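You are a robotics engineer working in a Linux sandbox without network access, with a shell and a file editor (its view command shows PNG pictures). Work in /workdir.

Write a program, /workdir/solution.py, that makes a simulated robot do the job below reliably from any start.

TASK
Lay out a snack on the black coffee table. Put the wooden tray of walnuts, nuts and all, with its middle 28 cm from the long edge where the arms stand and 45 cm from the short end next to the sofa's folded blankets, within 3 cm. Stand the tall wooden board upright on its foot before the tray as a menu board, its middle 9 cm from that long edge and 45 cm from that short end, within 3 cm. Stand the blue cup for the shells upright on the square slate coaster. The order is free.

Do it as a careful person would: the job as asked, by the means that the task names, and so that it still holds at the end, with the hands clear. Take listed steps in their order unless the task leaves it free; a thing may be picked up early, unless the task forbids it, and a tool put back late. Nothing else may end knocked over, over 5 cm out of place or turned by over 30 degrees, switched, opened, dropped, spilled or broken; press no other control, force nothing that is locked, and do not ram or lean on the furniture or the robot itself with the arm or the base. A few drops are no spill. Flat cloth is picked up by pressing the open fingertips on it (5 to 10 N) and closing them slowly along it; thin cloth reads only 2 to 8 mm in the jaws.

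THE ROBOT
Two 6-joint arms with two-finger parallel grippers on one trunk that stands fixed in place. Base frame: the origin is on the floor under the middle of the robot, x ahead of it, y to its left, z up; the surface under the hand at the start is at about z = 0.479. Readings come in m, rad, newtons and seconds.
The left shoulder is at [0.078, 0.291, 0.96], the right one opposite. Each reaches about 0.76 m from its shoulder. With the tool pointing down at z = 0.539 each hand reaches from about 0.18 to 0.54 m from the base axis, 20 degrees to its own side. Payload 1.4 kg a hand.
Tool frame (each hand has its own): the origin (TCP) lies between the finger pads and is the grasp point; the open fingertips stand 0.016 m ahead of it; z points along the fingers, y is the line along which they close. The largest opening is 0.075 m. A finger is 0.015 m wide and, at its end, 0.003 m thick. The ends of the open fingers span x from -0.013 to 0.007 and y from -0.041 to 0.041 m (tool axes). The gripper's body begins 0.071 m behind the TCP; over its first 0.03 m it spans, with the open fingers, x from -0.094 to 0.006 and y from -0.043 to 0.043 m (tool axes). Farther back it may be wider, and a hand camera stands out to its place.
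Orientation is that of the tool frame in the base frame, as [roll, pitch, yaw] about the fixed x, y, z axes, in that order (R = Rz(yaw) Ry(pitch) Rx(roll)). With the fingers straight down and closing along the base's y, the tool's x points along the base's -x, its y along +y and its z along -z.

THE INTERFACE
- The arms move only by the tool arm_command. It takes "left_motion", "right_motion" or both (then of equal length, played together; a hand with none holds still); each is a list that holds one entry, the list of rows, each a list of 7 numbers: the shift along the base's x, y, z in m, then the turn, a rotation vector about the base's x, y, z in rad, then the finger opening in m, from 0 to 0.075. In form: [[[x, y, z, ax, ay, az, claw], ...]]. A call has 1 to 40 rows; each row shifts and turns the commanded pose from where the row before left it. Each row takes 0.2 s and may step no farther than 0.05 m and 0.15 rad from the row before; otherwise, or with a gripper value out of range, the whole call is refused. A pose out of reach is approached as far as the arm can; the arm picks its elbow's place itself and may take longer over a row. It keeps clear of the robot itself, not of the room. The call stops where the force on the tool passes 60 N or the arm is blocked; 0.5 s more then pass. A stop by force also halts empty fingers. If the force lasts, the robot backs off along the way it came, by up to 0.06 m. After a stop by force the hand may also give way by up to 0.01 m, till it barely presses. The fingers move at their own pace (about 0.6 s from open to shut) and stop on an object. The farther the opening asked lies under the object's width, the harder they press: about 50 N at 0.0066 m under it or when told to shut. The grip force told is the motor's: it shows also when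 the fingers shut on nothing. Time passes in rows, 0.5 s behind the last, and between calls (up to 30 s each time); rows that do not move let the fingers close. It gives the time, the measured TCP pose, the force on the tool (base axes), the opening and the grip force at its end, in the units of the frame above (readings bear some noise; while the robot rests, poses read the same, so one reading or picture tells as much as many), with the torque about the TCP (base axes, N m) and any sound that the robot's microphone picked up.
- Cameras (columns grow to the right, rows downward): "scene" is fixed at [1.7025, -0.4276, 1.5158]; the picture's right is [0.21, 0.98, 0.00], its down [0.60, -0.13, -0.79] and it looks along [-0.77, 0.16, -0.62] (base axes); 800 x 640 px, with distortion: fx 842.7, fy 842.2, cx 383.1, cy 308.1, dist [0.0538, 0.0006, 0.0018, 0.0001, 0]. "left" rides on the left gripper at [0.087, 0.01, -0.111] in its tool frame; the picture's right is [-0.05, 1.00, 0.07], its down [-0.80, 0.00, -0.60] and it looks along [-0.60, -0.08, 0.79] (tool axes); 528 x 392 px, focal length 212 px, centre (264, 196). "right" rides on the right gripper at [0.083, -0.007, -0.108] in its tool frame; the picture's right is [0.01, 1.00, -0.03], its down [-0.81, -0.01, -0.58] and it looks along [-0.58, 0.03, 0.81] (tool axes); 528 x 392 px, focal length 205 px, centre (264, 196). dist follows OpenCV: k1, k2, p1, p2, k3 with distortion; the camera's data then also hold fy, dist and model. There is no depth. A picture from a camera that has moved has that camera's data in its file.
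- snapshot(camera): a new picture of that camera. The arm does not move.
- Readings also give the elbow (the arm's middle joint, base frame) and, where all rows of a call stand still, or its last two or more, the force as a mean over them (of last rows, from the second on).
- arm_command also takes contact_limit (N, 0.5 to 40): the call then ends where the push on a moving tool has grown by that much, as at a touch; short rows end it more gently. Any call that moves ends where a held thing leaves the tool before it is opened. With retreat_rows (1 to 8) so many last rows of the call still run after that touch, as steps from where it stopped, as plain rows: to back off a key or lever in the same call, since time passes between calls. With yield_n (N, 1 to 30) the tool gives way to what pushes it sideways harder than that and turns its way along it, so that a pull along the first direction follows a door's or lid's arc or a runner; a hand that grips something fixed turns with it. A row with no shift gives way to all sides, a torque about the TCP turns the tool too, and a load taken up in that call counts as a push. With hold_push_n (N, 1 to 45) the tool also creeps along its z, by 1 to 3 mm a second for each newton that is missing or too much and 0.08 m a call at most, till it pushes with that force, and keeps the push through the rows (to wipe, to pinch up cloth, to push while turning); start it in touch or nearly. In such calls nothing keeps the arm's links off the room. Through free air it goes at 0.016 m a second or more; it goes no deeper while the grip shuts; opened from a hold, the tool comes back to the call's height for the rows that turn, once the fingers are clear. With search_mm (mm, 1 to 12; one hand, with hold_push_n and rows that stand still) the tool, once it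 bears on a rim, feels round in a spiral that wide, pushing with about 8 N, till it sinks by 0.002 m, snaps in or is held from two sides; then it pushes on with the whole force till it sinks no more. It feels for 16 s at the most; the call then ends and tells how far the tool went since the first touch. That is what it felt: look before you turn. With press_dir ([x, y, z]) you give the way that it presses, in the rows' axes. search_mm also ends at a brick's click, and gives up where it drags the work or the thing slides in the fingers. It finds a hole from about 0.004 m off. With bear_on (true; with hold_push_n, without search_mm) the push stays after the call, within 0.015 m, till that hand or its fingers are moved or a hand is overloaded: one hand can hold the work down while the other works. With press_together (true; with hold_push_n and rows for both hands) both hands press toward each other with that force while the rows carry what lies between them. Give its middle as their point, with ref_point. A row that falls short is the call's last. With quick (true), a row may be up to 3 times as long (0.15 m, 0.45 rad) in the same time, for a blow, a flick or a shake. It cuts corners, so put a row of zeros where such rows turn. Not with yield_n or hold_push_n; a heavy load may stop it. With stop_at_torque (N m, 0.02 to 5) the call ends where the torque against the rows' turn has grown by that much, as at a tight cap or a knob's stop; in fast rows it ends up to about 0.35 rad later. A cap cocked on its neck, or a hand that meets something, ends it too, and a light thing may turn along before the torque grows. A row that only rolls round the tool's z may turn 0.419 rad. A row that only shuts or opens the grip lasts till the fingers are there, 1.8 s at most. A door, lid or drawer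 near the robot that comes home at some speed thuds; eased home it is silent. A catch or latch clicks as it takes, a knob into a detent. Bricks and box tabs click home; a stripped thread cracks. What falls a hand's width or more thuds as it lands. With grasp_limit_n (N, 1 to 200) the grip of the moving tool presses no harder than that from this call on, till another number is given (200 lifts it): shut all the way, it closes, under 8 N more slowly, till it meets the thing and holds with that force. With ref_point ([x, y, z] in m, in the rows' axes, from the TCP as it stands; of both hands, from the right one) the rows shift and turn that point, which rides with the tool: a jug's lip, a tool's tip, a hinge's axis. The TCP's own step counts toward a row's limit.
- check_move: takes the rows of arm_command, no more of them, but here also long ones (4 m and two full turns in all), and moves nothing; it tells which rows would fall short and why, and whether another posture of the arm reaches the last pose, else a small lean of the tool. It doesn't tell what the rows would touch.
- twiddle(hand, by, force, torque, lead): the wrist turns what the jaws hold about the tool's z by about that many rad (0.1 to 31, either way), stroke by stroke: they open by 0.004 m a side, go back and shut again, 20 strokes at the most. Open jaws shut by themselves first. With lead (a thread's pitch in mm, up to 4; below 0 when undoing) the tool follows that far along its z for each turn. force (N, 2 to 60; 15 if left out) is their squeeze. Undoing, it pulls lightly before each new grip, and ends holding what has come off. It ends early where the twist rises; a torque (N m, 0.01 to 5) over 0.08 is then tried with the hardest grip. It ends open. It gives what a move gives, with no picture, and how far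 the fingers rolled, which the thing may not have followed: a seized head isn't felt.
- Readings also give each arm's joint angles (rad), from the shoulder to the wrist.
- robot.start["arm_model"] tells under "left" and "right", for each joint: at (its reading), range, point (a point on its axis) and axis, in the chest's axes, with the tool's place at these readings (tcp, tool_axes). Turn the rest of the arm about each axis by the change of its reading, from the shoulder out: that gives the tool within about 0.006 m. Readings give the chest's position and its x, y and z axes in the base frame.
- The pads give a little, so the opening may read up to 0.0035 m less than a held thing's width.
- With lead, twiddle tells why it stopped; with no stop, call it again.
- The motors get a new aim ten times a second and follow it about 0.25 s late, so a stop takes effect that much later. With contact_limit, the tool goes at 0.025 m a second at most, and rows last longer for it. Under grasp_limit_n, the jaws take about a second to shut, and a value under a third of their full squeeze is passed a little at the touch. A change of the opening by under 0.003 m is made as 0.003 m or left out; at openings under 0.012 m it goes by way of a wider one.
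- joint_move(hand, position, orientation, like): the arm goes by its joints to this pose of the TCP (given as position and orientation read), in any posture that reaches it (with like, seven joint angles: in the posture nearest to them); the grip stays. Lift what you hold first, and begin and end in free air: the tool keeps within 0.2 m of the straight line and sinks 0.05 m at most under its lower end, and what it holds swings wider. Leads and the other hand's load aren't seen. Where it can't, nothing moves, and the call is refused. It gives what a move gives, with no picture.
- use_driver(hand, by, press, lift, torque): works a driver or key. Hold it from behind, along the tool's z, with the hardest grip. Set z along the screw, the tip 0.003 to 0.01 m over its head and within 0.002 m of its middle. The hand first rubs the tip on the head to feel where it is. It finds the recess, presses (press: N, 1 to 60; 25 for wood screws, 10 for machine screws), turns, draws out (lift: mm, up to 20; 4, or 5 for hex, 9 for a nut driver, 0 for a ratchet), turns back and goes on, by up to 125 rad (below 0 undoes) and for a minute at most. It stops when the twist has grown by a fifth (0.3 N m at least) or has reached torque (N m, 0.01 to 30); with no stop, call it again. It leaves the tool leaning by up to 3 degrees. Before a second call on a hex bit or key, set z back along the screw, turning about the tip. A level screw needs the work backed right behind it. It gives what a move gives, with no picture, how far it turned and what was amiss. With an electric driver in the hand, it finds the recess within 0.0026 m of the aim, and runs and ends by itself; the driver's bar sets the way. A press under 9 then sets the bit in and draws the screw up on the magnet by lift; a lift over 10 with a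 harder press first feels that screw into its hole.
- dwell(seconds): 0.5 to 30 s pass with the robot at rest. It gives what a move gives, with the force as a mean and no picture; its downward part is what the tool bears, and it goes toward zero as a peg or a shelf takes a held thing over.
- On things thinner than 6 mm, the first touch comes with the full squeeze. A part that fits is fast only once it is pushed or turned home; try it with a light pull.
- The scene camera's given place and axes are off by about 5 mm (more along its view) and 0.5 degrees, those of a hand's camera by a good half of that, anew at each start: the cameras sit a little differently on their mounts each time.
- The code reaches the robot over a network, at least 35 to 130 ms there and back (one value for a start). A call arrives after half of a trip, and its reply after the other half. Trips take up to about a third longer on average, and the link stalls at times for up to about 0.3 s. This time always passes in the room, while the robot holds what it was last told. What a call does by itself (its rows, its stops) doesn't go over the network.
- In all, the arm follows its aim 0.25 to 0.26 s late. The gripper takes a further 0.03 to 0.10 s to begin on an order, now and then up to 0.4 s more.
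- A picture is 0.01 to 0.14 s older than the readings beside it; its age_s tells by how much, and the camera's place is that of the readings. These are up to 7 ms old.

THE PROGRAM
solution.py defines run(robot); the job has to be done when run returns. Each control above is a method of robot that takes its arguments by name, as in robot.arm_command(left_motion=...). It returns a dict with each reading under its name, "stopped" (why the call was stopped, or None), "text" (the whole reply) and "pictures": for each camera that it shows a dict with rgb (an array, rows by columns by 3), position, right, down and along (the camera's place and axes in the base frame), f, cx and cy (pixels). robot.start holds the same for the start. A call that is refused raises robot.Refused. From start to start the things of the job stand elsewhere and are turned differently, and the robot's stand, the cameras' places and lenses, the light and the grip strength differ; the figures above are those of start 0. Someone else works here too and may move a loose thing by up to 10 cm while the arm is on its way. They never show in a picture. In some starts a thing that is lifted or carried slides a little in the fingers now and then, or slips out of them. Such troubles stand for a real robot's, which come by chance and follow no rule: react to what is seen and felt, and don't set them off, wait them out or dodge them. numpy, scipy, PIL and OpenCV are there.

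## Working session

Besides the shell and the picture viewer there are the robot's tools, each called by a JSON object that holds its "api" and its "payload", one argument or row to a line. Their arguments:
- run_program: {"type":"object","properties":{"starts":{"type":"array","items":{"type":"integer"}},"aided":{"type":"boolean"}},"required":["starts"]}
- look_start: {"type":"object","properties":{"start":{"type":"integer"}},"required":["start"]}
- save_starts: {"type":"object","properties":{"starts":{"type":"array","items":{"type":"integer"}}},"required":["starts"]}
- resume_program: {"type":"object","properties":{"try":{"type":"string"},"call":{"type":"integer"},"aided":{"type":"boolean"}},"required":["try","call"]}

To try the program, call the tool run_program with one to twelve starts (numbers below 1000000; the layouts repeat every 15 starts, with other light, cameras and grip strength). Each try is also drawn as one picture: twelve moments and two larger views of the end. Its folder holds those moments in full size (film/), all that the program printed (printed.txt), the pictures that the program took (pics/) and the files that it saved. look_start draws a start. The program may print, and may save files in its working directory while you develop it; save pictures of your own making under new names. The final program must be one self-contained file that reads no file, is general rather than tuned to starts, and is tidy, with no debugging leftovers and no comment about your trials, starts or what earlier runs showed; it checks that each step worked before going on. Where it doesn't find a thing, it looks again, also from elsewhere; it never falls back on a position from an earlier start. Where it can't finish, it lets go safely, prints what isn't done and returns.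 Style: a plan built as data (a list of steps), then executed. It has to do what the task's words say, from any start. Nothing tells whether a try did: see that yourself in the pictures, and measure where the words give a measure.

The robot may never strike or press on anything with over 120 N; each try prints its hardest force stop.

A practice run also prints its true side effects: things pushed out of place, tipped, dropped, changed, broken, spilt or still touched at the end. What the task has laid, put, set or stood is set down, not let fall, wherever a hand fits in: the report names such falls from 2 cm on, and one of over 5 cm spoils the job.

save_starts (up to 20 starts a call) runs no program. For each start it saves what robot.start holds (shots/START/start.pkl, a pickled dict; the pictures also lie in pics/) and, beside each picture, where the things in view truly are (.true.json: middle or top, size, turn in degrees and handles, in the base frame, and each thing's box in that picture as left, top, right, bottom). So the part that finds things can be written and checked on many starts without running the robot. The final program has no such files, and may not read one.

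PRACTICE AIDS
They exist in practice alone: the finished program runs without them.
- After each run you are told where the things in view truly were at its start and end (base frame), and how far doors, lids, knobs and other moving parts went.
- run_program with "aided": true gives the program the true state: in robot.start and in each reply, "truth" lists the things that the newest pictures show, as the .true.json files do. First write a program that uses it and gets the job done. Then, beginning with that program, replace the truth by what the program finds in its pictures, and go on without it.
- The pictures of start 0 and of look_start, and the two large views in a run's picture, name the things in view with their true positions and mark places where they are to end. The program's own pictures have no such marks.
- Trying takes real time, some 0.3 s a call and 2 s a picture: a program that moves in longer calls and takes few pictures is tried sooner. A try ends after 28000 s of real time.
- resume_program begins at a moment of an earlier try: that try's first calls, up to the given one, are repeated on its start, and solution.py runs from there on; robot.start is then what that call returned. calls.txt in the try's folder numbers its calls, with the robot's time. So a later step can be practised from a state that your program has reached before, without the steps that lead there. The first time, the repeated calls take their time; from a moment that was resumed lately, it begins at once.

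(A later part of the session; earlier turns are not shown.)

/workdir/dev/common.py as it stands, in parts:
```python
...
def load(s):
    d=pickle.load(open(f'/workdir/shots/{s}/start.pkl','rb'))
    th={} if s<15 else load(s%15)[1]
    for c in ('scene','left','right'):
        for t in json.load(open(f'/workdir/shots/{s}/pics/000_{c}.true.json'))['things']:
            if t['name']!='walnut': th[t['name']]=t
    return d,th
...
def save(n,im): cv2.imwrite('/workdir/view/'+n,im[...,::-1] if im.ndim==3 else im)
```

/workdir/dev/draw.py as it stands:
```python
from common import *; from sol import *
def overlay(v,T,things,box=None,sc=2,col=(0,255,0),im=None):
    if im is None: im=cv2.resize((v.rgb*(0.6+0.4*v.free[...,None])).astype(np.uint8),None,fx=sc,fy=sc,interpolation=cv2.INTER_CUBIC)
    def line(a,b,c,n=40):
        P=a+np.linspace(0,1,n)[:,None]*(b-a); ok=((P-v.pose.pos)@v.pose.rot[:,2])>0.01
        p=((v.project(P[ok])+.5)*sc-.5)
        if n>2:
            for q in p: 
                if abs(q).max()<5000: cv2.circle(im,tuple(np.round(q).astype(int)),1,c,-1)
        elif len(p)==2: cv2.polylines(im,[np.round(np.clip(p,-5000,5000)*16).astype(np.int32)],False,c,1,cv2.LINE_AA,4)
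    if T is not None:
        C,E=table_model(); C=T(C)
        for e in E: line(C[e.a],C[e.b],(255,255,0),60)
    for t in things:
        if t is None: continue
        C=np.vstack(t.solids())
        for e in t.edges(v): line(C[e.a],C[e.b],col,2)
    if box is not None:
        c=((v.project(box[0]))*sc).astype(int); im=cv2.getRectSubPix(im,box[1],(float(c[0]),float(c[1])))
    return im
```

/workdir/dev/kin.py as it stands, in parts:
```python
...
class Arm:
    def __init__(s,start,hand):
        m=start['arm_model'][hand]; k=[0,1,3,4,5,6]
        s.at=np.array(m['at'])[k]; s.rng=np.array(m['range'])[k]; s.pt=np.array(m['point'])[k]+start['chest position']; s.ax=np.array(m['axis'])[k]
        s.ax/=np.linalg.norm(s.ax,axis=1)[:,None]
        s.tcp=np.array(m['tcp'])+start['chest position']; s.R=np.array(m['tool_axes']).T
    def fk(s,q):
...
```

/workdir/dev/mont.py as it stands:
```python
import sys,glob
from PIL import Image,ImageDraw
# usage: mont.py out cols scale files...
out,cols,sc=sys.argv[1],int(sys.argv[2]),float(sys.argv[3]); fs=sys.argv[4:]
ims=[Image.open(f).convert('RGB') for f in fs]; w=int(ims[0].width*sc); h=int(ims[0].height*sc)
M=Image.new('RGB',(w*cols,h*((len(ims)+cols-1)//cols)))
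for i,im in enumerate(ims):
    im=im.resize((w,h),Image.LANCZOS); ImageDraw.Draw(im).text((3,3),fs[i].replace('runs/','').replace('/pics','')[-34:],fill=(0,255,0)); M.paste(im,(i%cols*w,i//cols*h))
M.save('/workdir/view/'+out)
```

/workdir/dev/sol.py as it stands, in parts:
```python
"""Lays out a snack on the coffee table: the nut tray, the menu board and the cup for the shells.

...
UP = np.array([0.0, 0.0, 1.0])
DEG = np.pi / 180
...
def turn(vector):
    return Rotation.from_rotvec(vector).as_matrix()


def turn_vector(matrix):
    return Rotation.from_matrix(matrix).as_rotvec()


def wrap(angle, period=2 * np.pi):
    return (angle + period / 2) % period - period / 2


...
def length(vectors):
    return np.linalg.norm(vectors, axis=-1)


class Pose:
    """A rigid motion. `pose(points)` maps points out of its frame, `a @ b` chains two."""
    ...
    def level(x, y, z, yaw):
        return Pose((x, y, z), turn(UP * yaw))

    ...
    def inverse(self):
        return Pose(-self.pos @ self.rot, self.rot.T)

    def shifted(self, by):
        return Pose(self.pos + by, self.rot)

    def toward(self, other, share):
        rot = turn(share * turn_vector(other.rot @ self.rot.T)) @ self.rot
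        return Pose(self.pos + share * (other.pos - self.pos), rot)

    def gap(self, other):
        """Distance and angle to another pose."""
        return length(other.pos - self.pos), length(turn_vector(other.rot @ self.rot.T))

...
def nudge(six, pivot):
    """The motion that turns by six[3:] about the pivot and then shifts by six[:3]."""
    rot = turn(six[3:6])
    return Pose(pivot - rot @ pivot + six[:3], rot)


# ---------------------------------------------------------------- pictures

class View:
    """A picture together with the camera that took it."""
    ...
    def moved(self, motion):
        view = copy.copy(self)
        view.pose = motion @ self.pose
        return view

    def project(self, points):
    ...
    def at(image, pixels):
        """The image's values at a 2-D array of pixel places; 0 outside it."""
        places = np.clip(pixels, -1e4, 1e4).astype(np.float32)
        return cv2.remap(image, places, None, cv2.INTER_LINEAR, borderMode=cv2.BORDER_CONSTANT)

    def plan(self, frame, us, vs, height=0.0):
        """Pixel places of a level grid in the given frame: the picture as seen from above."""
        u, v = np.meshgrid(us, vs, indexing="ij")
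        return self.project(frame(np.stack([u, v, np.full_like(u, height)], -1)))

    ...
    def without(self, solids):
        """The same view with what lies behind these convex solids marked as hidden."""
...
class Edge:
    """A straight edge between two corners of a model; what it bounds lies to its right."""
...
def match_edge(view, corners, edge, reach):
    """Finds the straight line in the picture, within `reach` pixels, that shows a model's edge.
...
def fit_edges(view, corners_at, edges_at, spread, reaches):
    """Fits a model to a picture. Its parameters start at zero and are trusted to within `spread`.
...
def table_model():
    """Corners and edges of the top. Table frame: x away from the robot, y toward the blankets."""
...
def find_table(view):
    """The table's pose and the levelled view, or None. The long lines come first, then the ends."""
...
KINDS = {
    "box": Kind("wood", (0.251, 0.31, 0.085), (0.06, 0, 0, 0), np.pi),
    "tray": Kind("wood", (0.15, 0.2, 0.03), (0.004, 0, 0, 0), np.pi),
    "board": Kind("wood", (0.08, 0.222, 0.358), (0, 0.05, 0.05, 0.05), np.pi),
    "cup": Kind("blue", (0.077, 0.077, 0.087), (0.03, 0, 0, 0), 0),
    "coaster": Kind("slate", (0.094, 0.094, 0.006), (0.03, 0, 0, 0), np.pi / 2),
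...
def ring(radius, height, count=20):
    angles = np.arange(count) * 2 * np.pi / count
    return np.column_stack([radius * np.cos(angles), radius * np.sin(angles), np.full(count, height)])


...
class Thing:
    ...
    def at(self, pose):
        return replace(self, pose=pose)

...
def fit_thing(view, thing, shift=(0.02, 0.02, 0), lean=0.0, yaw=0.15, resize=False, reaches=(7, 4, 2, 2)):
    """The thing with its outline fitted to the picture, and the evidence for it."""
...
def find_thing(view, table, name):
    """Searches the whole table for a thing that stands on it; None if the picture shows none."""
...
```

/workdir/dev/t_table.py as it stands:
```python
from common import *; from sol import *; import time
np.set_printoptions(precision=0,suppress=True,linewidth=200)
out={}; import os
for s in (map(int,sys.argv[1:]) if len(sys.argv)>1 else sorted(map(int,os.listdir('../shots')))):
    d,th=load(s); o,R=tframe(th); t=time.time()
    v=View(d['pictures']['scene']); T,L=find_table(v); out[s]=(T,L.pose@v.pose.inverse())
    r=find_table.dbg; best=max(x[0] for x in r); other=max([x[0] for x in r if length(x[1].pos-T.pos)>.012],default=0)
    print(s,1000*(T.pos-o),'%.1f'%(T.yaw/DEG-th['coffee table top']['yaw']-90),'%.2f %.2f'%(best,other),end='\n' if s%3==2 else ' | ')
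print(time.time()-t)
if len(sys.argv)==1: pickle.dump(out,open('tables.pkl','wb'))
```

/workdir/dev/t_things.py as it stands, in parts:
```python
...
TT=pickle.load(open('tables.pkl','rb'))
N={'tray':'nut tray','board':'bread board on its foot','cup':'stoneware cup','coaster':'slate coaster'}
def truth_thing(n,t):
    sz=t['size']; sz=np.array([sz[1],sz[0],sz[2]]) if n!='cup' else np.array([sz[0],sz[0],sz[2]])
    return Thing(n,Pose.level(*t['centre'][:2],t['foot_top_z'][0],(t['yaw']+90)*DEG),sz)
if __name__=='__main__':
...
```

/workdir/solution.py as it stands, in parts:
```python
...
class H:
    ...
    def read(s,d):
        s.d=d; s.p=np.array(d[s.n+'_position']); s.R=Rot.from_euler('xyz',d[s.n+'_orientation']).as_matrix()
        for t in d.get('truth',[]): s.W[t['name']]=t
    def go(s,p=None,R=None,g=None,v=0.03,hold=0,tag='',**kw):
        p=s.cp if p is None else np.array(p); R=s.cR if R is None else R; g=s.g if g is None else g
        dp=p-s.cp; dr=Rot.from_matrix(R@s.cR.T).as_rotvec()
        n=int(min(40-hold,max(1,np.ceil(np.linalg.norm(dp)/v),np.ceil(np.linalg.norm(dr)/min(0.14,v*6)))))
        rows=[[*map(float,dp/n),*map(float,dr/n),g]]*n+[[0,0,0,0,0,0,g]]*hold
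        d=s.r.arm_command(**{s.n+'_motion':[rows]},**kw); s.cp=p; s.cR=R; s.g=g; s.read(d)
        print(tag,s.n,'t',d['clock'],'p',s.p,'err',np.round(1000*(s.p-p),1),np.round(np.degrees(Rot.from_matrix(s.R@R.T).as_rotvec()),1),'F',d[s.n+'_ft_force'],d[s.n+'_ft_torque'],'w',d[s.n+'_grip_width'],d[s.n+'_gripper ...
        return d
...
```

View /workdir/view/a.png

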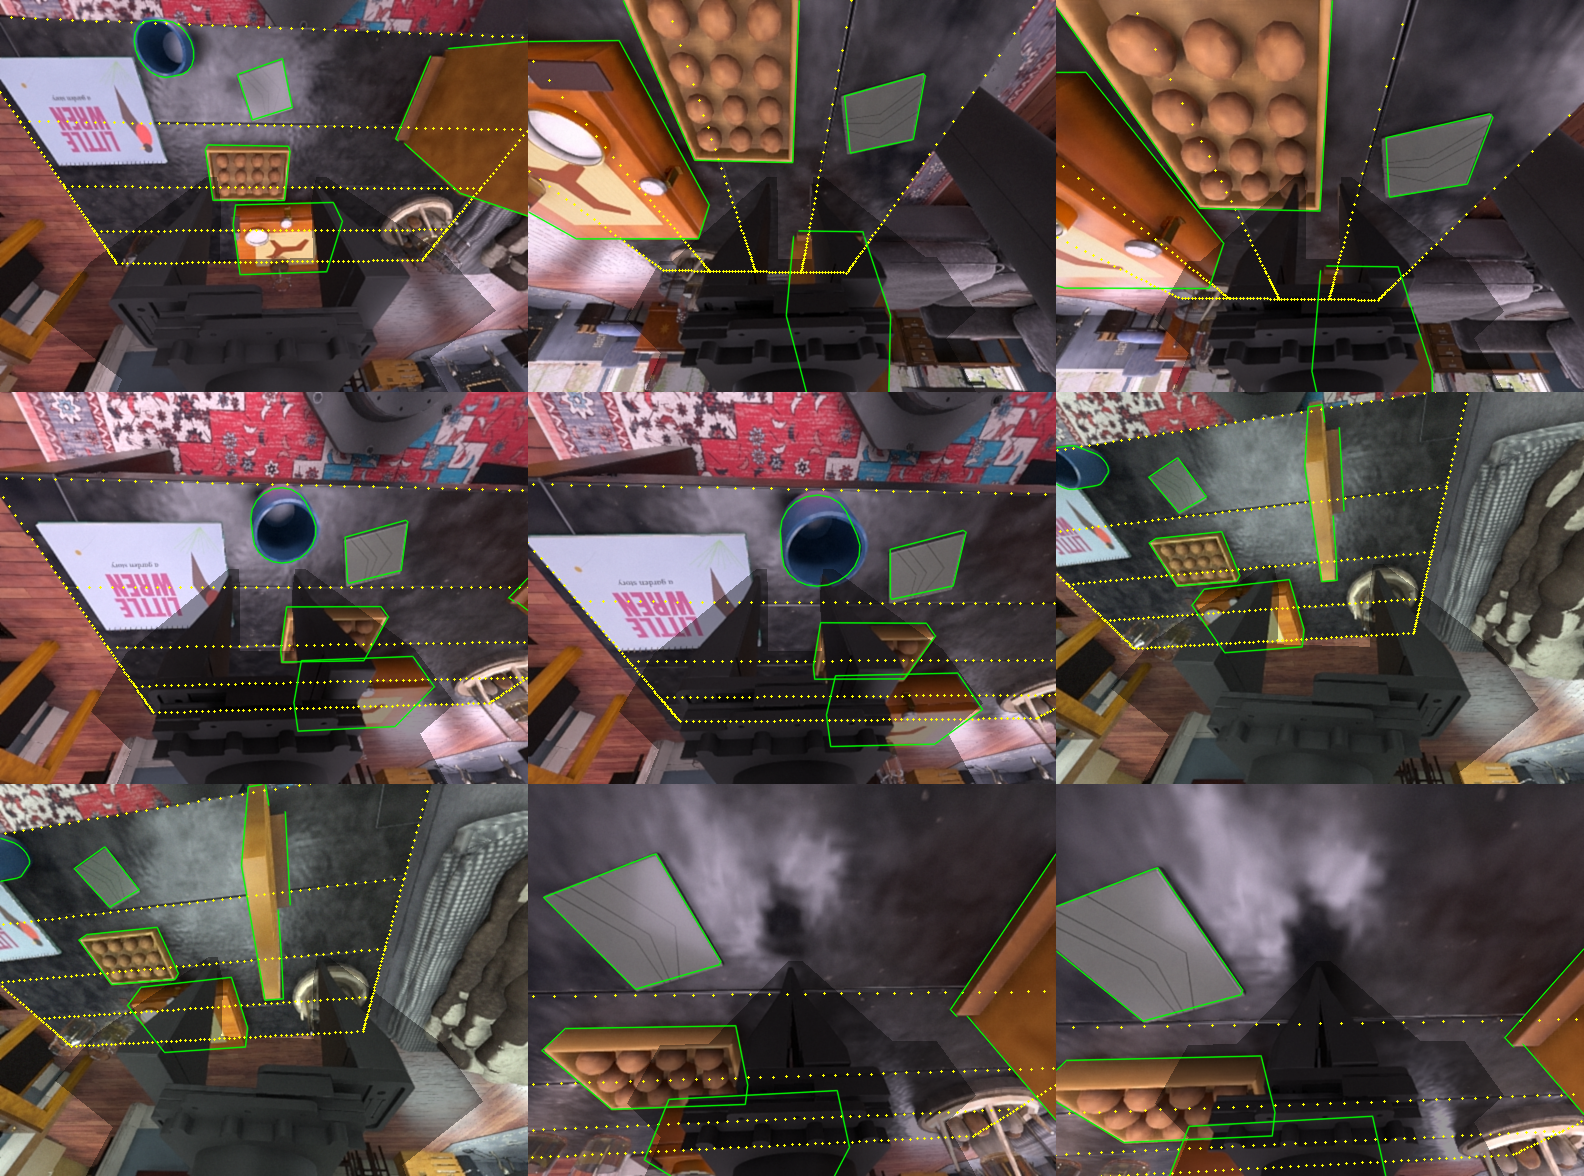

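```bash
cd /workdir/dev
cat > p4_arm.py <<'E'
# ---------------------------------------------------------------- the arms

FINGERS_DOWN = np.diag([-1.0, 1.0, -1.0])
WIDE_OPEN = 0.075
JOINTS = [0, 1, 3, 4, 5, 6]     # the third of the seven readings is not a joint


class Trouble(Exception):
    """A step did not work out as planned."""


def gripper_solids(opening):
    """Convex parts that enclose the gripper, in the tool frame."""
    def tapered(*levels):
        return np.array([(x, y, z) for z, xs, ys in levels for x in xs for y in ys])

    inner, outer = opening / 2 - 0.003, opening / 2 + 0.034
    finger = tapered((0.019, (-0.016, 0.01), (inner, inner + 0.01)), (-0.052, (-0.09, 0.006), (inner, outer)))
    slides = tapered(*((z, (-0.095, 0.006), (-max(outer, 0.05), max(outer, 0.05))) for z in (-0.052, -0.075)))
    body = tapered(*((z, (-0.095, 0.006), (-0.045, 0.045)) for z in (-0.07, -0.14)))
    return [finger, finger * (1, -1, 1), slides, body]


class Arm:
    """One arm: its reach and bulk, and its motions in true poses rather than in read ones."""

    def __init__(self, robot, side):
        self.robot, self.side = robot, side
        self._learn_links(robot.start)
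        self.note(robot.start)
        self.mount = self.read.inverse() @ View(robot.start["pictures"][side]).pose
        self.command, self.opening = self.read, WIDE_OPEN
        self.error = np.zeros(6)        # shift and turn from the read pose of the tool to the true one

    def _learn_links(self, start):
        model = start["arm_model"][self.side]
        points = np.array(model["point"])[JOINTS]
        tcp, axes = np.array(model["tcp"]), np.array(model["tool_axes"])
        self.limits = np.array(model["range"])[JOINTS]
        self.hub = np.array([*points[0, :2], points[1, 2]]) + start["chest position"]
        self.shoulder_offset = length(points[1, :2] - points[0, :2])
        self.upper, self.fore = length(np.diff(points[1:4], axis=0))
        self.wrist = np.array([(points[5] - tcp) @ axes[0], 0, (points[4] - tcp) @ axes[2]])
        self.neck = abs((points[4] - points[3]) @ axes[2])

    def note(self, reply):
        orientation = Rotation.from_euler("xyz", reply[f"{self.side}_orientation"])
        self.read = Pose(reply[f"{self.side}_position"], orientation.as_matrix())
        self.width = reply[f"{self.side}_grip_width"]

    @property
    def tool(self):
        """Where the tool truly is."""
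        return nudge(self.error, self.read.pos) @ self.read

    def posture(self, tool):
        """For a tool pose: the leeway left to the arm (m; below 0 it is out of reach) and its joints' places."""
        wrist = tool(self.wrist)
        out = (wrist - self.hub) * (1, 1, 0)
        out /= length(out)
        across = np.cross(UP, out)
        ahead = tool.rot[:, 2] - across * (tool.rot[:, 2] @ across)
        ahead /= length(ahead)
        back = np.cross(across, ahead)
        shoulder, knuckle = self.hub + self.shoulder_offset * out, wrist - self.neck * ahead
        way = knuckle - shoulder
        span = min(length(way), self.upper + self.fore - 1e-4)
        lift = np.arctan2(way @ out, way[2]) - np.arccos(
            np.clip((self.upper ** 2 + span ** 2 - self.fore ** 2) / (2 * self.upper * span), -1, 1))
        elbow = shoulder + self.upper * (np.sin(lift) * out + np.cos(lift) * UP)
        bend = np.arctan2(np.cross(knuckle - elbow, ahead) @ across, (knuckle - elbow) @ ahead)
        roll = np.arccos(np.clip(back @ tool.rot[:, 0], -1, 1))
        angles_left = (self.limits[1, 1] - lift, self.limits[3, 1] - abs(bend - 0.24), self.limits[5, 1] - roll)
        leeway = min(self.upper + self.fore - length(way), 0.1 * min(angles_left))
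        return leeway, (shoulder, elbow, knuckle, wrist, wrist - 0.055 * back)

    def bulk(self, tool, opening):
        """Balls (x, y, z, radius) that fill the arm at a tool pose; the last two are the fingertips."""
        _, (shoulder, elbow, knuckle, wrist, motor) = self.posture(tool)
        half = opening / 2
        groups = [
            (np.linspace(shoulder, elbow, 5), 0.05),
            (np.linspace(elbow, knuckle, 8), 0.04),
            ([wrist, motor, tool((-0.044, 0, -0.11))], 0.042),
            (tool([self.mount.pos + (0.008, 0, -0.01)]), 0.025),
            (tool(np.linspace((0, 0, -0.12), self.mount.pos, 4)), 0.012),
            (tool([(x, y * (half + 0.022), -0.066) for x in (-0.082, -0.044, -0.006)
                   for y in (-1, -0.5, 0, 0.5, 1)]), 0.017),
            (tool([(x, y * (half + 0.011), -0.025) for x in (-0.04, -0.007) for y in (-1, 1)]), 0.013),
            (tool([(-0.003, y * (half + 0.002), 0.008) for y in (-1, 1)]), 0.009),
        ]
        return np.array([(*point, radius) for points, radius in groups for point in points])

    def solids(self, own_camera):
        """Convex solids that hide the room from this arm's own camera, or from another one."""
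        if own_camera:
            return [self.tool(solid) for solid in gripper_solids(self.width)]
        ball = np.vstack([ring(1, 0, 8), ring(0.6, 0.85, 8), ring(0.6, -0.85, 8)])
        return [row[:3] + (row[3] + 0.006) * ball for row in self.bulk(self.tool, self.width)]

    def look(self):
        view = View(self.robot.snapshot(camera=self.side)["pictures"][self.side])
        view.pose = self.tool @ self.mount
        return view

    def _send(self, rows, **options):
        rows = [[*map(float, row), self.opening] for row in rows]
        reply = self.robot.arm_command(**{f"{self.side}_motion": [rows]}, **options)
        self.note(reply)
        self.reply = reply #DBG
        return reply["stopped"]

    def _as_read(self, pose):
        return Pose(pose.pos - self.error[:3], turn(-self.error[3:]) @ pose.rot)

    def _follow(self, commands, speed, **options):
        """Runs through commanded poses, easing in and out. Raises Trouble if the robot stops it."""
        poses = [self.command]
        for goal in commands:
            first = poses[-1]
            distance, angle = first.gap(goal)
            count = int(np.ceil(max(distance / (0.2 * speed), angle / min(0.13, 1.2 * speed), 0.1)))
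            steps = np.ones(count) if count < 2 else np.r_[0.3, 0.7, np.ones(count - 2), 0.7, 0.3]
            poses += [first.toward(goal, share) for share in np.cumsum(steps) / steps.sum()]
        for begin in range(0, len(poses) - 1, 40):
            part = poses[begin:begin + 41]
            stopped = self._send([[*(b.pos - a.pos), *turn_vector(b.rot @ a.rot.T)]
                                  for a, b in zip(part, part[1:])], **options)
            self.command = part[-1]
            if stopped:
                way = [a.toward(b, share) for a, b in zip(part, part[1:]) for share in np.linspace(0, 1, 11)]
                self.command = min(way, key=lambda pose: np.dot(pose.gap(self.read), (1, 0.1)))
                raise Trouble(f"the {self.side} arm {stopped}")

    def move(self, *poses, speed=0.18, **options):
        """Takes the tool along straight lines through the true poses."""
        self._follow([self._as_read(pose) for pose in poses], speed, **options)

    def edge_to(self, pose, speed=0.05, share=1.0, **options):
        """Moves by what the tool lacks of the pose, which keeps the allowance for the joints' friction."""
        tool = self.tool
        aim = tool.toward(pose, share)
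        goal = Pose(self.command.pos + aim.pos - tool.pos, aim.rot @ tool.rot.T @ self.command.rot)
        self._follow([goal], speed, **options)

    def settle(self, pose, within=0.002, tries=3):
        for _ in range(tries):
            distance, angle = self.tool.gap(pose)
            if distance < within and angle < 0.8 * DEG:
                return
            if distance > 0.04 or self.command.gap(self.read)[0] > 0.035:
                raise Trouble(f"the {self.side} arm falls short of its aim")
            self.edge_to(pose, share=0.8)

    def grip(self, opening, **options):
        self.opening = opening
        self._send([np.zeros(6)] * 2, **options)


E
cat > e2.py <<'E'
import pickle
np.set_printoptions(precision=1,suppress=True,linewidth=200)
N={'tray':'nut tray','board':'bread board on its foot','cup':'stoneware cup','coaster':'slate coaster'}
def locate(arm,T,things,reaches=(24,12,6,3,2)):
    v=arm.look().without(arm.solids(True)); tool=arm.tool
    C,E=table_model(); C=[T(C)]+[np.vstack(t.solids()) for t in things]; first=np.cumsum([len(c) for c in C]); C=np.vstack(C)
    def edges(x):
        m=v.moved(nudge(x,tool.pos)); return E+[e for t,f in zip(things,first) for e in t.edges(m,f)]
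    x,ev,n=fit_edges(v,lambda x:nudge(x,tool.pos).inverse()(C),edges,[.01]*3+[.06]*3,reaches)
    t=nudge(x,tool.pos)@tool; arm.error=np.r_[t.pos-arm.read.pos,turn_vector(t.rot@arm.read.rot.T)]
    print('  loc',1000*arm.error[:3],arm.error[3:]/DEG,'%.2f'%ev)
    return v.moved(nudge(x,tool.pos))
def run(robot):
    T,sv=find_table(View(robot.start['pictures']['scene'])); W={n:find_thing(sv,T,n) for n in KINDS}
    r,l=Arm(robot,'right'),Arm(robot,'left')
    def tell(tag,arm,n):
        d=robot.snapshot(camera=arm.side); t=[t for t in d['truth'] if t['name']==N[n]]
        print(tag,[(t['centre'],t['yaw'],t['tilt'],t['foot_top_z']) for t in t],'w',arm.width,'F',arm.reply[arm.side+'_ft_force'],arm.reply[arm.side+'_gripper_force'],'lag',1000*(arm.read.pos-arm.command.pos),turn_vector(arm.read.rot@arm.command.rot.T)/DEG)
    for n,arm,G,op in (('tray',r,Pose((-.072,0,.027),turn((15*DEG,0,0))@turn(UP*np.pi/2)@FINGERS_DOWN),.02),
                    ('cup',r,Pose((0,-.033,W['cup'].size[2]-.012),FINGERS_DOWN),.035),
                    ('board',l,Pose((0,0,W['board'].size[2]-.02),turn(-UP*np.pi/2)@turn((0,-15*DEG,0))@FINGERS_DOWN),.07)):
        t=W[n]
        if n=='tray' and abs(wrap(t.pose.yaw))>2: t=W[n]=t.at(t.pose@Pose.level(0,0,0,np.pi))
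        g=t.pose@G; arm.opening=op
        arm.move(Pose([*arm.tool.pos[:2],max(arm.tool.pos[2],g.pos[2]+.1)],arm.tool.rot),g.shifted(UP*.1)); locate(arm,T,list(W.values()))
        arm.move(g.shifted(UP*.05),speed=.08); v=locate(arm,T,list(W.values()),(8,4,2,2))
        t2=fit_thing(v,t,shift=(.01,.01,.002),reaches=(12,6,3,2)); print(n,'refit',1000*(t2.pose.pos-t.pose.pos),t2.evidence); g=t2.pose@G
        arm.settle(g.shifted(UP*.04)); arm.edge_to(g); print('miss',1000*(arm.tool.pos-g.pos)); tell('down',arm,n)
        arm.grip(0.0); tell('shut',arm,n)
        rest=[W[k] for k in W if k!=n]
        arm.move(g.shifted(UP*.02),speed=.04); tell('up2',arm,n)
        arm.move(g.shifted(UP*.04),speed=.04); tell('up4',arm,n); v=locate(arm,T,rest,(8,4,2,2))
        h=fit_thing(v,t.at(arm.tool@G.inverse()),shift=(.005,)*3,lean=.1,reaches=(12,6,3,2)); print('held',1000*h.pose(UP*h.size[2]/2),turn_vector(h.pose.rot@t2.pose.rot.T)/DEG,h.evidence)
        d={'tray':(-.03,.1,0),'cup':(.03,.03,0),'board':(0,.05,0)}[n]
        arm.move(g.shifted(UP*.04+d),speed=.06); tell('moved',arm,n); robot.snapshot(camera='scene')
        arm.move(g.shifted(d),speed=.03); tell('set',arm,n)
        arm.grip(op); arm.move(g.shifted(UP*.08+d),speed=.06); tell('free',arm,n); W[n]=t.at(t.pose.shifted(d))
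E
sh build.sh; cat sol.py e2.py > ../solution.py
```

```text
(no output)
```

{"api": "run_program", "payload": {
  "starts": [1],
  "aided": true
}}

```text
start 1: the program ran to its end; ended at 72 s after 69 calls; force stops 0; side effects: none; picture: runs/006_start1/film.png
truly, at the start (base frame, m): nut tray middle [0.559, -0.25, 0.499], turned -93.0 degrees; coffee table top top [0.613, -0.157, 0.484], turned -93.0 degrees; bread board on its foot middle [0.472, 0.23, 0.655], turned -3.0 degrees; stoneware cup middle [0.311, -0.367, 0.527], turned 43.0 degrees; slate coaster middle [0.355, -0.204, 0.487], turned 38.0 degrees; walnut middle [0.514, -0.27, 0.505], turned -13.0 degrees; walnut middle [0.512, -0.314, 0.506], turned 27.0 degrees; walnut middle [0.516, -0.226, 0.505], turned -53.0 degrees; walnut middle [0.559, -0.272, 0.506], turned 147.0 degrees; walnut middle [0.556, -0.315, 0.505], turned -173.0 degrees; walnut middle [0.518, -0.181, 0.506], turned -93.0 degrees; walnut middle [0.56, -0.228, 0.505], turned 107.0 degrees; walnut middle [0.562, -0.183, 0.506], turned 67.0 degrees; walnut middle [0.602, -0.274, 0.506], turned -53.0 degrees; walnut middle [0.599, -0.318, 0.505], turned -13.0 degrees; key fob middle [0.692, -0.29, 0.566], turned -93.0 degrees
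truly, at the end (base frame, m): nut tray middle [0.52, -0.158, 0.499], turned -94.0 degrees; coffee table top top [0.613, -0.157, 0.484], turned -93.0 degrees; bread board on its foot middle [0.437, 0.277, 0.655], turned -3.0 degrees; stoneware cup middle [0.344, -0.334, 0.527], turned 30.0 degrees; slate coaster middle [0.355, -0.204, 0.487], turned 38.0 degrees; walnut middle [0.485, -0.232, 0.504], turned 39.0 degrees; picture book middle [0.37, -0.592, 0.489], turned -88.0 degrees; walnut middle [0.525, -0.204, 0.505], turned -156.0 degrees; walnut middle [0.557, -0.227, 0.505], turned -14.0 degrees; walnut middle [0.498, -0.149, 0.503], turned -51.0 degrees; walnut middle [0.533, -0.173, 0.504], turned 130.0 degrees; walnut middle [0.565, -0.183, 0.506], turned -54.0 degrees; walnut middle [0.528, -0.136, 0.505], turned 85.0 degrees; walnut middle [0.503, -0.114, 0.503], turned -56.0 degrees; walnut middle [0.573, -0.143, 0.507], turned -104.0 degrees; walnut middle [0.506, -0.08, 0.503], turned -89.0 degrees
1.3, 1.0] 55.9 lag [-7.5 -0.8  0. ] [ 0.1  1.7 -0.2]
free [([0.52, -0.158, 0.499], -94.0, 0, [0.484, 0.514])] w 0.0199 F [4.2, 0.9, -4.1] 0.0 lag [-2.1  0.1 -5.9] [ 0.2  0.7 -0.2]
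  loc [-8.1  7.1 -5.8] [-0.7  1.1 -2.8] 0.30
  loc [-10.3   6.5  -8.5] [-0.7  0.5 -2.5] 0.28
cup refit [-7.2 -1.1  0.7] 0.4418118885456321
miss [ 1.6 -1.2  4.7]
down [([0.312, -0.368, 0.528], 43.0, 2, [0.483, 0.573])] w 0.0347 F [-1.2, 1.2, 5.9] 0.1 lag [2.5 2.  6.2] [ 0.4 -0.1 -0.1]
shut [([0.32, -0.367, 0.53], 30.0, 7, [0.482, 0.578])] w 0.0129 F [-0.4, 1.1, 6.6] 56.0 lag [3.6 1.3 5.8] [ 0.2 -0.3 -0.1]
up2 [([0.312, -0.365, 0.538], 30.0, 7, [0.49, 0.586])] w 0.0129 F [2.0, -0.9, -5.0] 56.1 lag [-5.   2.  -6.8] [0.1 0.3 0.2]
up4 [([0.314, -0.366, 0.558], 30.0, 7, [0.51, 0.606])] w 0.0129 F [1.2, 0.5, -6.5] 56.2 lag [-3.4  0.6 -6.6] [0.  0.1 0. ]
  loc [-10.7   5.3 -10.2] [-0.8  0.  -2.4] 0.27
held [ 301.3 -363.1  548.6] [ 5.1 -0.2  0.2] 0.39902893734017336
moved [([0.348, -0.338, 0.564], 29.0, 7, [0.516, 0.612])] w 0.0129 F [-1.5, 0.3, -0.7] 55.9 lag [-0.4 -0.3 -2.4] [-0.1 -0.3 -0.2]
set [([0.348, -0.338, 0.53], 29.0, 7, [0.482, 0.578])] w 0.0129 F [-2.3, 0.1, 3.7] 56.1 lag [ 0.4 -0.5  2.9] [-0.1 -0.2 -0.2]
free [([0.344, -0.334, 0.527], 30.0, 0, [0.484, 0.571])] w 0.0347 F [2.4, -2.2, -3.6] 0.1 lag [-2.7  0.4 -3.7] [-0.1  0.1 -0.2]
  loc [ -2.6   1.3 -16.3] [-0.7  0.4 -1.3] 0.40
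  loc [ -3.    1.9 -17.2] [-0.7  0.2 -1.4] 0.40
board refit [-5.   0.4  0.1] 0.5306905962271513
miss [0.5 0.3 0.5]
down [([0.472, 0.23, 0.655], -3.0, 0, [0.484, 0.827])] w 0.0698 F [2.7, -0.4, 1.6] 0.0 lag [1.7 1.5 5.5] [ 0.1 -0.7 -0. ]
shut [([0.472, 0.231, 0.656], -3.0, 0, [0.484, 0.827])] w 0.0195 F [-0.3, -0.5, 1.1] 56.2 lag [ 2.  -0.6  5.5] [-0.4 -0.7 -0. ]
up2 [([0.471, 0.231, 0.656], -3.0, 0, [0.484, 0.828])] w 0.0195 F [-6.1, 1.1, -9.4] 56.0 lag [  0.   -1.1 -18.3] [-0.2  0.3 -0.1]
up4 [([0.452, 0.235, 0.66], -3.0, 3, [0.482, 0.838])] w 0.0195 F [-0.9, -0.8, -12.6] 56.0 lag [-10.2   1.3 -33.3] [0.4 3.1 0. ]
  loc [ -0.7   3.9 -21. ] [-1.   0.4 -1.3] 0.37
held [462.  241.4 646.3] [ 0.6  1.3 -0.2] 0.5065717181891646
moved [([0.448, 0.277, 0.661], -3.0, 4, [0.482, 0.84])] w 0.0195 F [6.9, -1.4, -13.2] 56.3 lag [-10.   -2.  -36.2] [-0.2  4.  -0.3]
set [([0.446, 0.277, 0.66], -3.0, 3, [0.482, 0.838])] w 0.0195 F [3.9, -2.3, 2.4] 56.2 lag [-13.   -1.8   0.9] [-0.2  3.5 -0.3]
free [([0.437, 0.277, 0.655], -3.0, 0, [0.484, 0.827])] w 0.0702 F [-0.3, -0.8, -4.5] 0.0 lag [-1.9 -1.6 -7.7] [-0.   1.2 -0.3]
```

```bash
cd /workdir; head -14 runs/006_start1/printed.txt; cd runs/006_start1/pics; python3 ../../../dev/mont.py a.png 3 1 $(ls *right.png | sed -n '4p;5p;7p;9p;14p;15p')
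```

```text
  loc [ -4.6  -4.1 -10.2] [-1.5  1.  -2.5] 0.43
  loc [ -4.3  -4.1 -10.1] [-2.   1.1 -2.6] 0.43
tray refit [-0.2 -1.5 -0. ] 0.7830760151808578
miss [-2.7  0.4 -0.9]
down [([0.559, -0.25, 0.499], -93.0, 0, [0.484, 0.514])] w 0.0203 F [-3.4, 1.0, 3.1] 0.1 lag [2.  1.3 3.9] [-0.1 -0.4  0.2]
shut [([0.555, -0.249, 0.499], -92.0, 0, [0.484, 0.514])] w 0.0059 F [-3.7, -0.5, 2.6] 56.1 lag [2.9 1.2 4.2] [-0.2 -0.6  0.1]
up2 [([0.538, -0.251, 0.502], -93.0, 2, [0.484, 0.52])] w 0.0059 F [5.3, 0.7, -7.3] 56.3 lag [-16.6  -0.4 -13.6] [0.1 2.2 0.1]
up4 [([0.533, -0.252, 0.519], -93.0, 3, [0.499, 0.539])] w 0.0059 F [3.2, -0.3, -8.1] 55.5 lag [-21.7  -1.  -15.5] [ 0.1  3.4 -0.1]
  loc [ -4.3  -2.7 -12.2] [-2.4  1.7 -1.9] 0.35
held [ 528.4 -249.2  505.4] [-0.6  3.5  0.4] 0.5439169732460621
moved [([0.504, -0.164, 0.52], -94.0, 3, [0.5, 0.54])] w 0.0059 F [1.2, 0.6, -6.2] 56.4 lag [-21.2  -7.2 -15.8] [-0.3  4.1  0.1]
set [([0.52, -0.158, 0.5], -94.0, 1, [0.484, 0.516])] w 0.0059 F [-1.9, -1.3, 1.0] 55.9 lag [-7.5 -0.8  0. ] [ 0.1  1.7 -0.2]
free [([0.52, -0.158, 0.499], -94.0, 0, [0.484, 0.514])] w 0.0199 F [4.2, 0.9, -4.1] 0.0 lag [-2.1  0.1 -5.9] [ 0.2  0.7 -0.2]
  loc [-8.1  7.1 -5.8] [-0.7  1.1 -2.8] 0.30
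```

View /workdir/view/a.png

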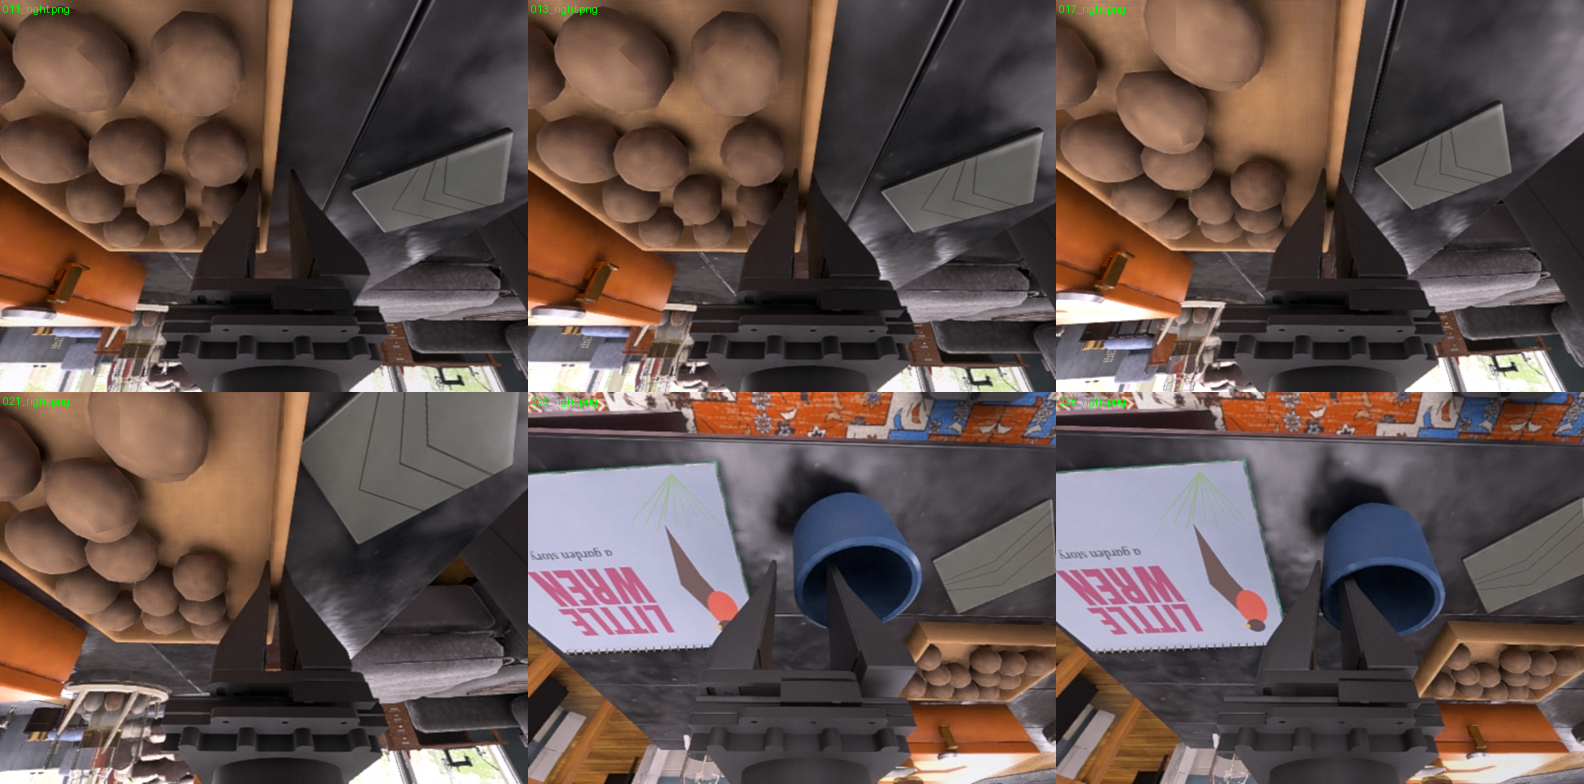

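```bash
cd /workdir/dev
cat > t6.py <<'E'
from draw import *
acc=[]
for s in range(60):
    d,th=load(s)
    for h in ('left','right'):
        v=View(d['pictures'][h]); t0=Pose(d[h+'_position'],Rotation.from_euler('xyz',d[h+'_orientation']).as_matrix())
        F=t0@Pose((0.005,0,0),np.array([[0,0,1],[0,1,0],[-1,0,0.]]))
        im=v.at(v.rgb,v.plan(F,np.arange(-.035,.075,.00025),np.arange(-.1,.1,.00025))); acc.append(im)
acc=np.array(acc); M=np.median(acc,0); M=(255*(M/255)**.6).astype(np.uint8)
def grid(M):
    M=M.copy()
    for z in range(-60,31,10):
        for y in range(-90,91,10): cv2.circle(M,(400+4*y,140-4*z),2 if (z==0 or y==0) else 1,(0,255,0),-1)
    return M
save('a.png',np.vstack([np.hstack([grid(M),grid(acc[3])]),np.hstack([grid(acc[10]),grid(acc[41])])]))
E
python3 t6.py
```

```text
(no output)
```

View /workdir/view/a.png

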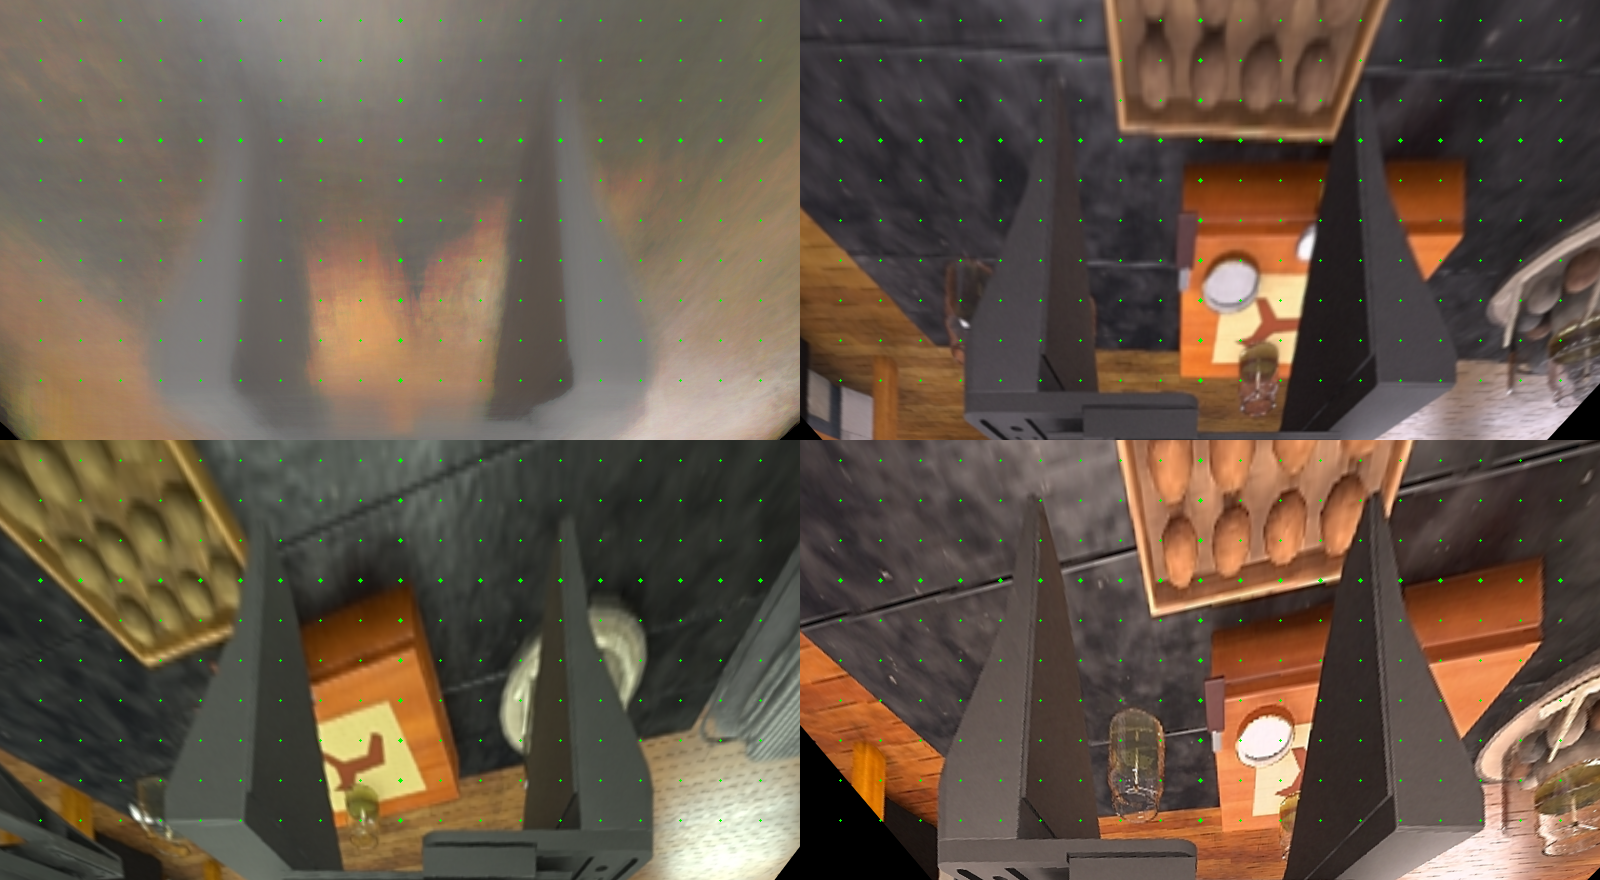

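```bash
cd /workdir/dev; cat > t7.py <<'E'
from draw import *
from scipy.optimize import least_squares
np.set_printoptions(precision=1,suppress=True,linewidth=200)
V=[]
for s in range(40):
    d,th=load(s)
    for h in ('left','right'):
        v=View(d['pictures'][h]); t0=Pose(d[h+'_position'],Rotation.from_euler('xyz',d[h+'_orientation']).as_matrix()); v.colour=None; v.green=v.patterned=None
        V.append(v.moved(t0.inverse()))
def model(p,w=.075):
    xa,xb,yc,yd,ye,xf,xg,zh,yh=p/1000
    fx=lambda z: xa+(xb-xa)*(0.014-z)/0.069
    F=np.array([(xa,0,.014),(xb,0,-.055),(xa,yc,.014),(fx(-.012),yd,-.012),(xb,ye,-.055),(xf,0,.012),(xg,0,-.03),(xb,yh,zh),(xb,0,zh)])+(0,w/2,0)
    return np.vstack([F,F*(1,-1,1)])
E=[Edge(a+k,b+k,'crease') for k in (0,9) for a,b in ((0,1),(2,3),(3,4),(5,6),(7,8))]
p=np.array([5,13,3,8,21,-8,-50,-64,20.])
for it in range(4):
    C=model(p); X=[];M=[];EV=[]
    for v in V:
        x,ev,n=fit_edges(v,lambda x:C+x,lambda x:E,[.003]*3,(10,5,3,2)); X.append(x);EV.append(ev)
        M.append([(e,m) for e in E for m in [match_edge(v,C+x,e,4)] if m])
    X=np.array(X); print(it,p,'mean',1000*X.mean(0),'sd',1000*X.std(0),'ev',np.percentile(EV,[0,10,50])*100); X-=X.mean(0)
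    def f(p):
        C=model(p); return np.concatenate([((v.project(C[e.a]+x+m[0][:,None]*(C[e.b]-C[e.a]))-m[1])*m[2]).sum(1)*m[3]**.5 for v,x,ms in zip(V,X,M) for e,m in ms]+[[p[8]-20]])
    p=least_squares(f,p,loss='soft_l1',max_nfev=6).x
print(1000*model(p,0)[:9])
ims=[]
for v in V[:6]:
    C=model(p); x,ev,n=fit_edges(v,lambda x:C+x,lambda x:E,[.003]*3,(10,5,3,2)); im=cv2.resize(v.rgb,None,fx=2,fy=2); P=(v.project(C+x)*2+.5).round().astype(int)
    for e in E: cv2.line(im,tuple(P[e.a]),tuple(P[e.b]),(0,255,0))
    ims.append(im[320:640,264:792])
save('a.png',np.vstack([np.hstack(ims[:3]),np.hstack(ims[3:])]))
E
python3 t7.py
```

```text
0 [  5.  13.   3.   8.  21.  -8. -50. -64.  20.] mean [-0.9  0.2 -2.8] sd [2.4 1.8 1.9] ev [24.8 34.1 39.6]
1 [  5.   12.    3.3   6.3  19.4  -6.8 -47.8 -66.2  20. ] mean [ 0.2  0.2 -1.4] sd [2.6 1.9 2.2] ev [34.3 38.4 44.7]
2 [  5.   11.9   4.2   6.1  18.9  -8.  -35.3 -67.3  19.8] mean [-0.1  0.1 -0. ] sd [2.6 2.  1.9] ev [31.2 39.  48.7]
3 [  5.   11.9   4.3   6.1  19.   -8.2 -36.3 -67.2  19.9] mean [-0.   0.1 -0.2] sd [2.6 2.  2. ] ev [32.  39.4 48.5]
[[  5.    0.   14. ]
 [ 11.9   0.  -55. ]
 [  5.    4.3  14. ]
 [  7.6   6.1 -12. ]
 [ 11.9  19.  -55. ]
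 [ -8.3   0.   12. ]
 [-36.4   0.  -30. ]
 [ 11.9  19.8 -67.3]
 [ 11.9   0.  -67.3]]
```

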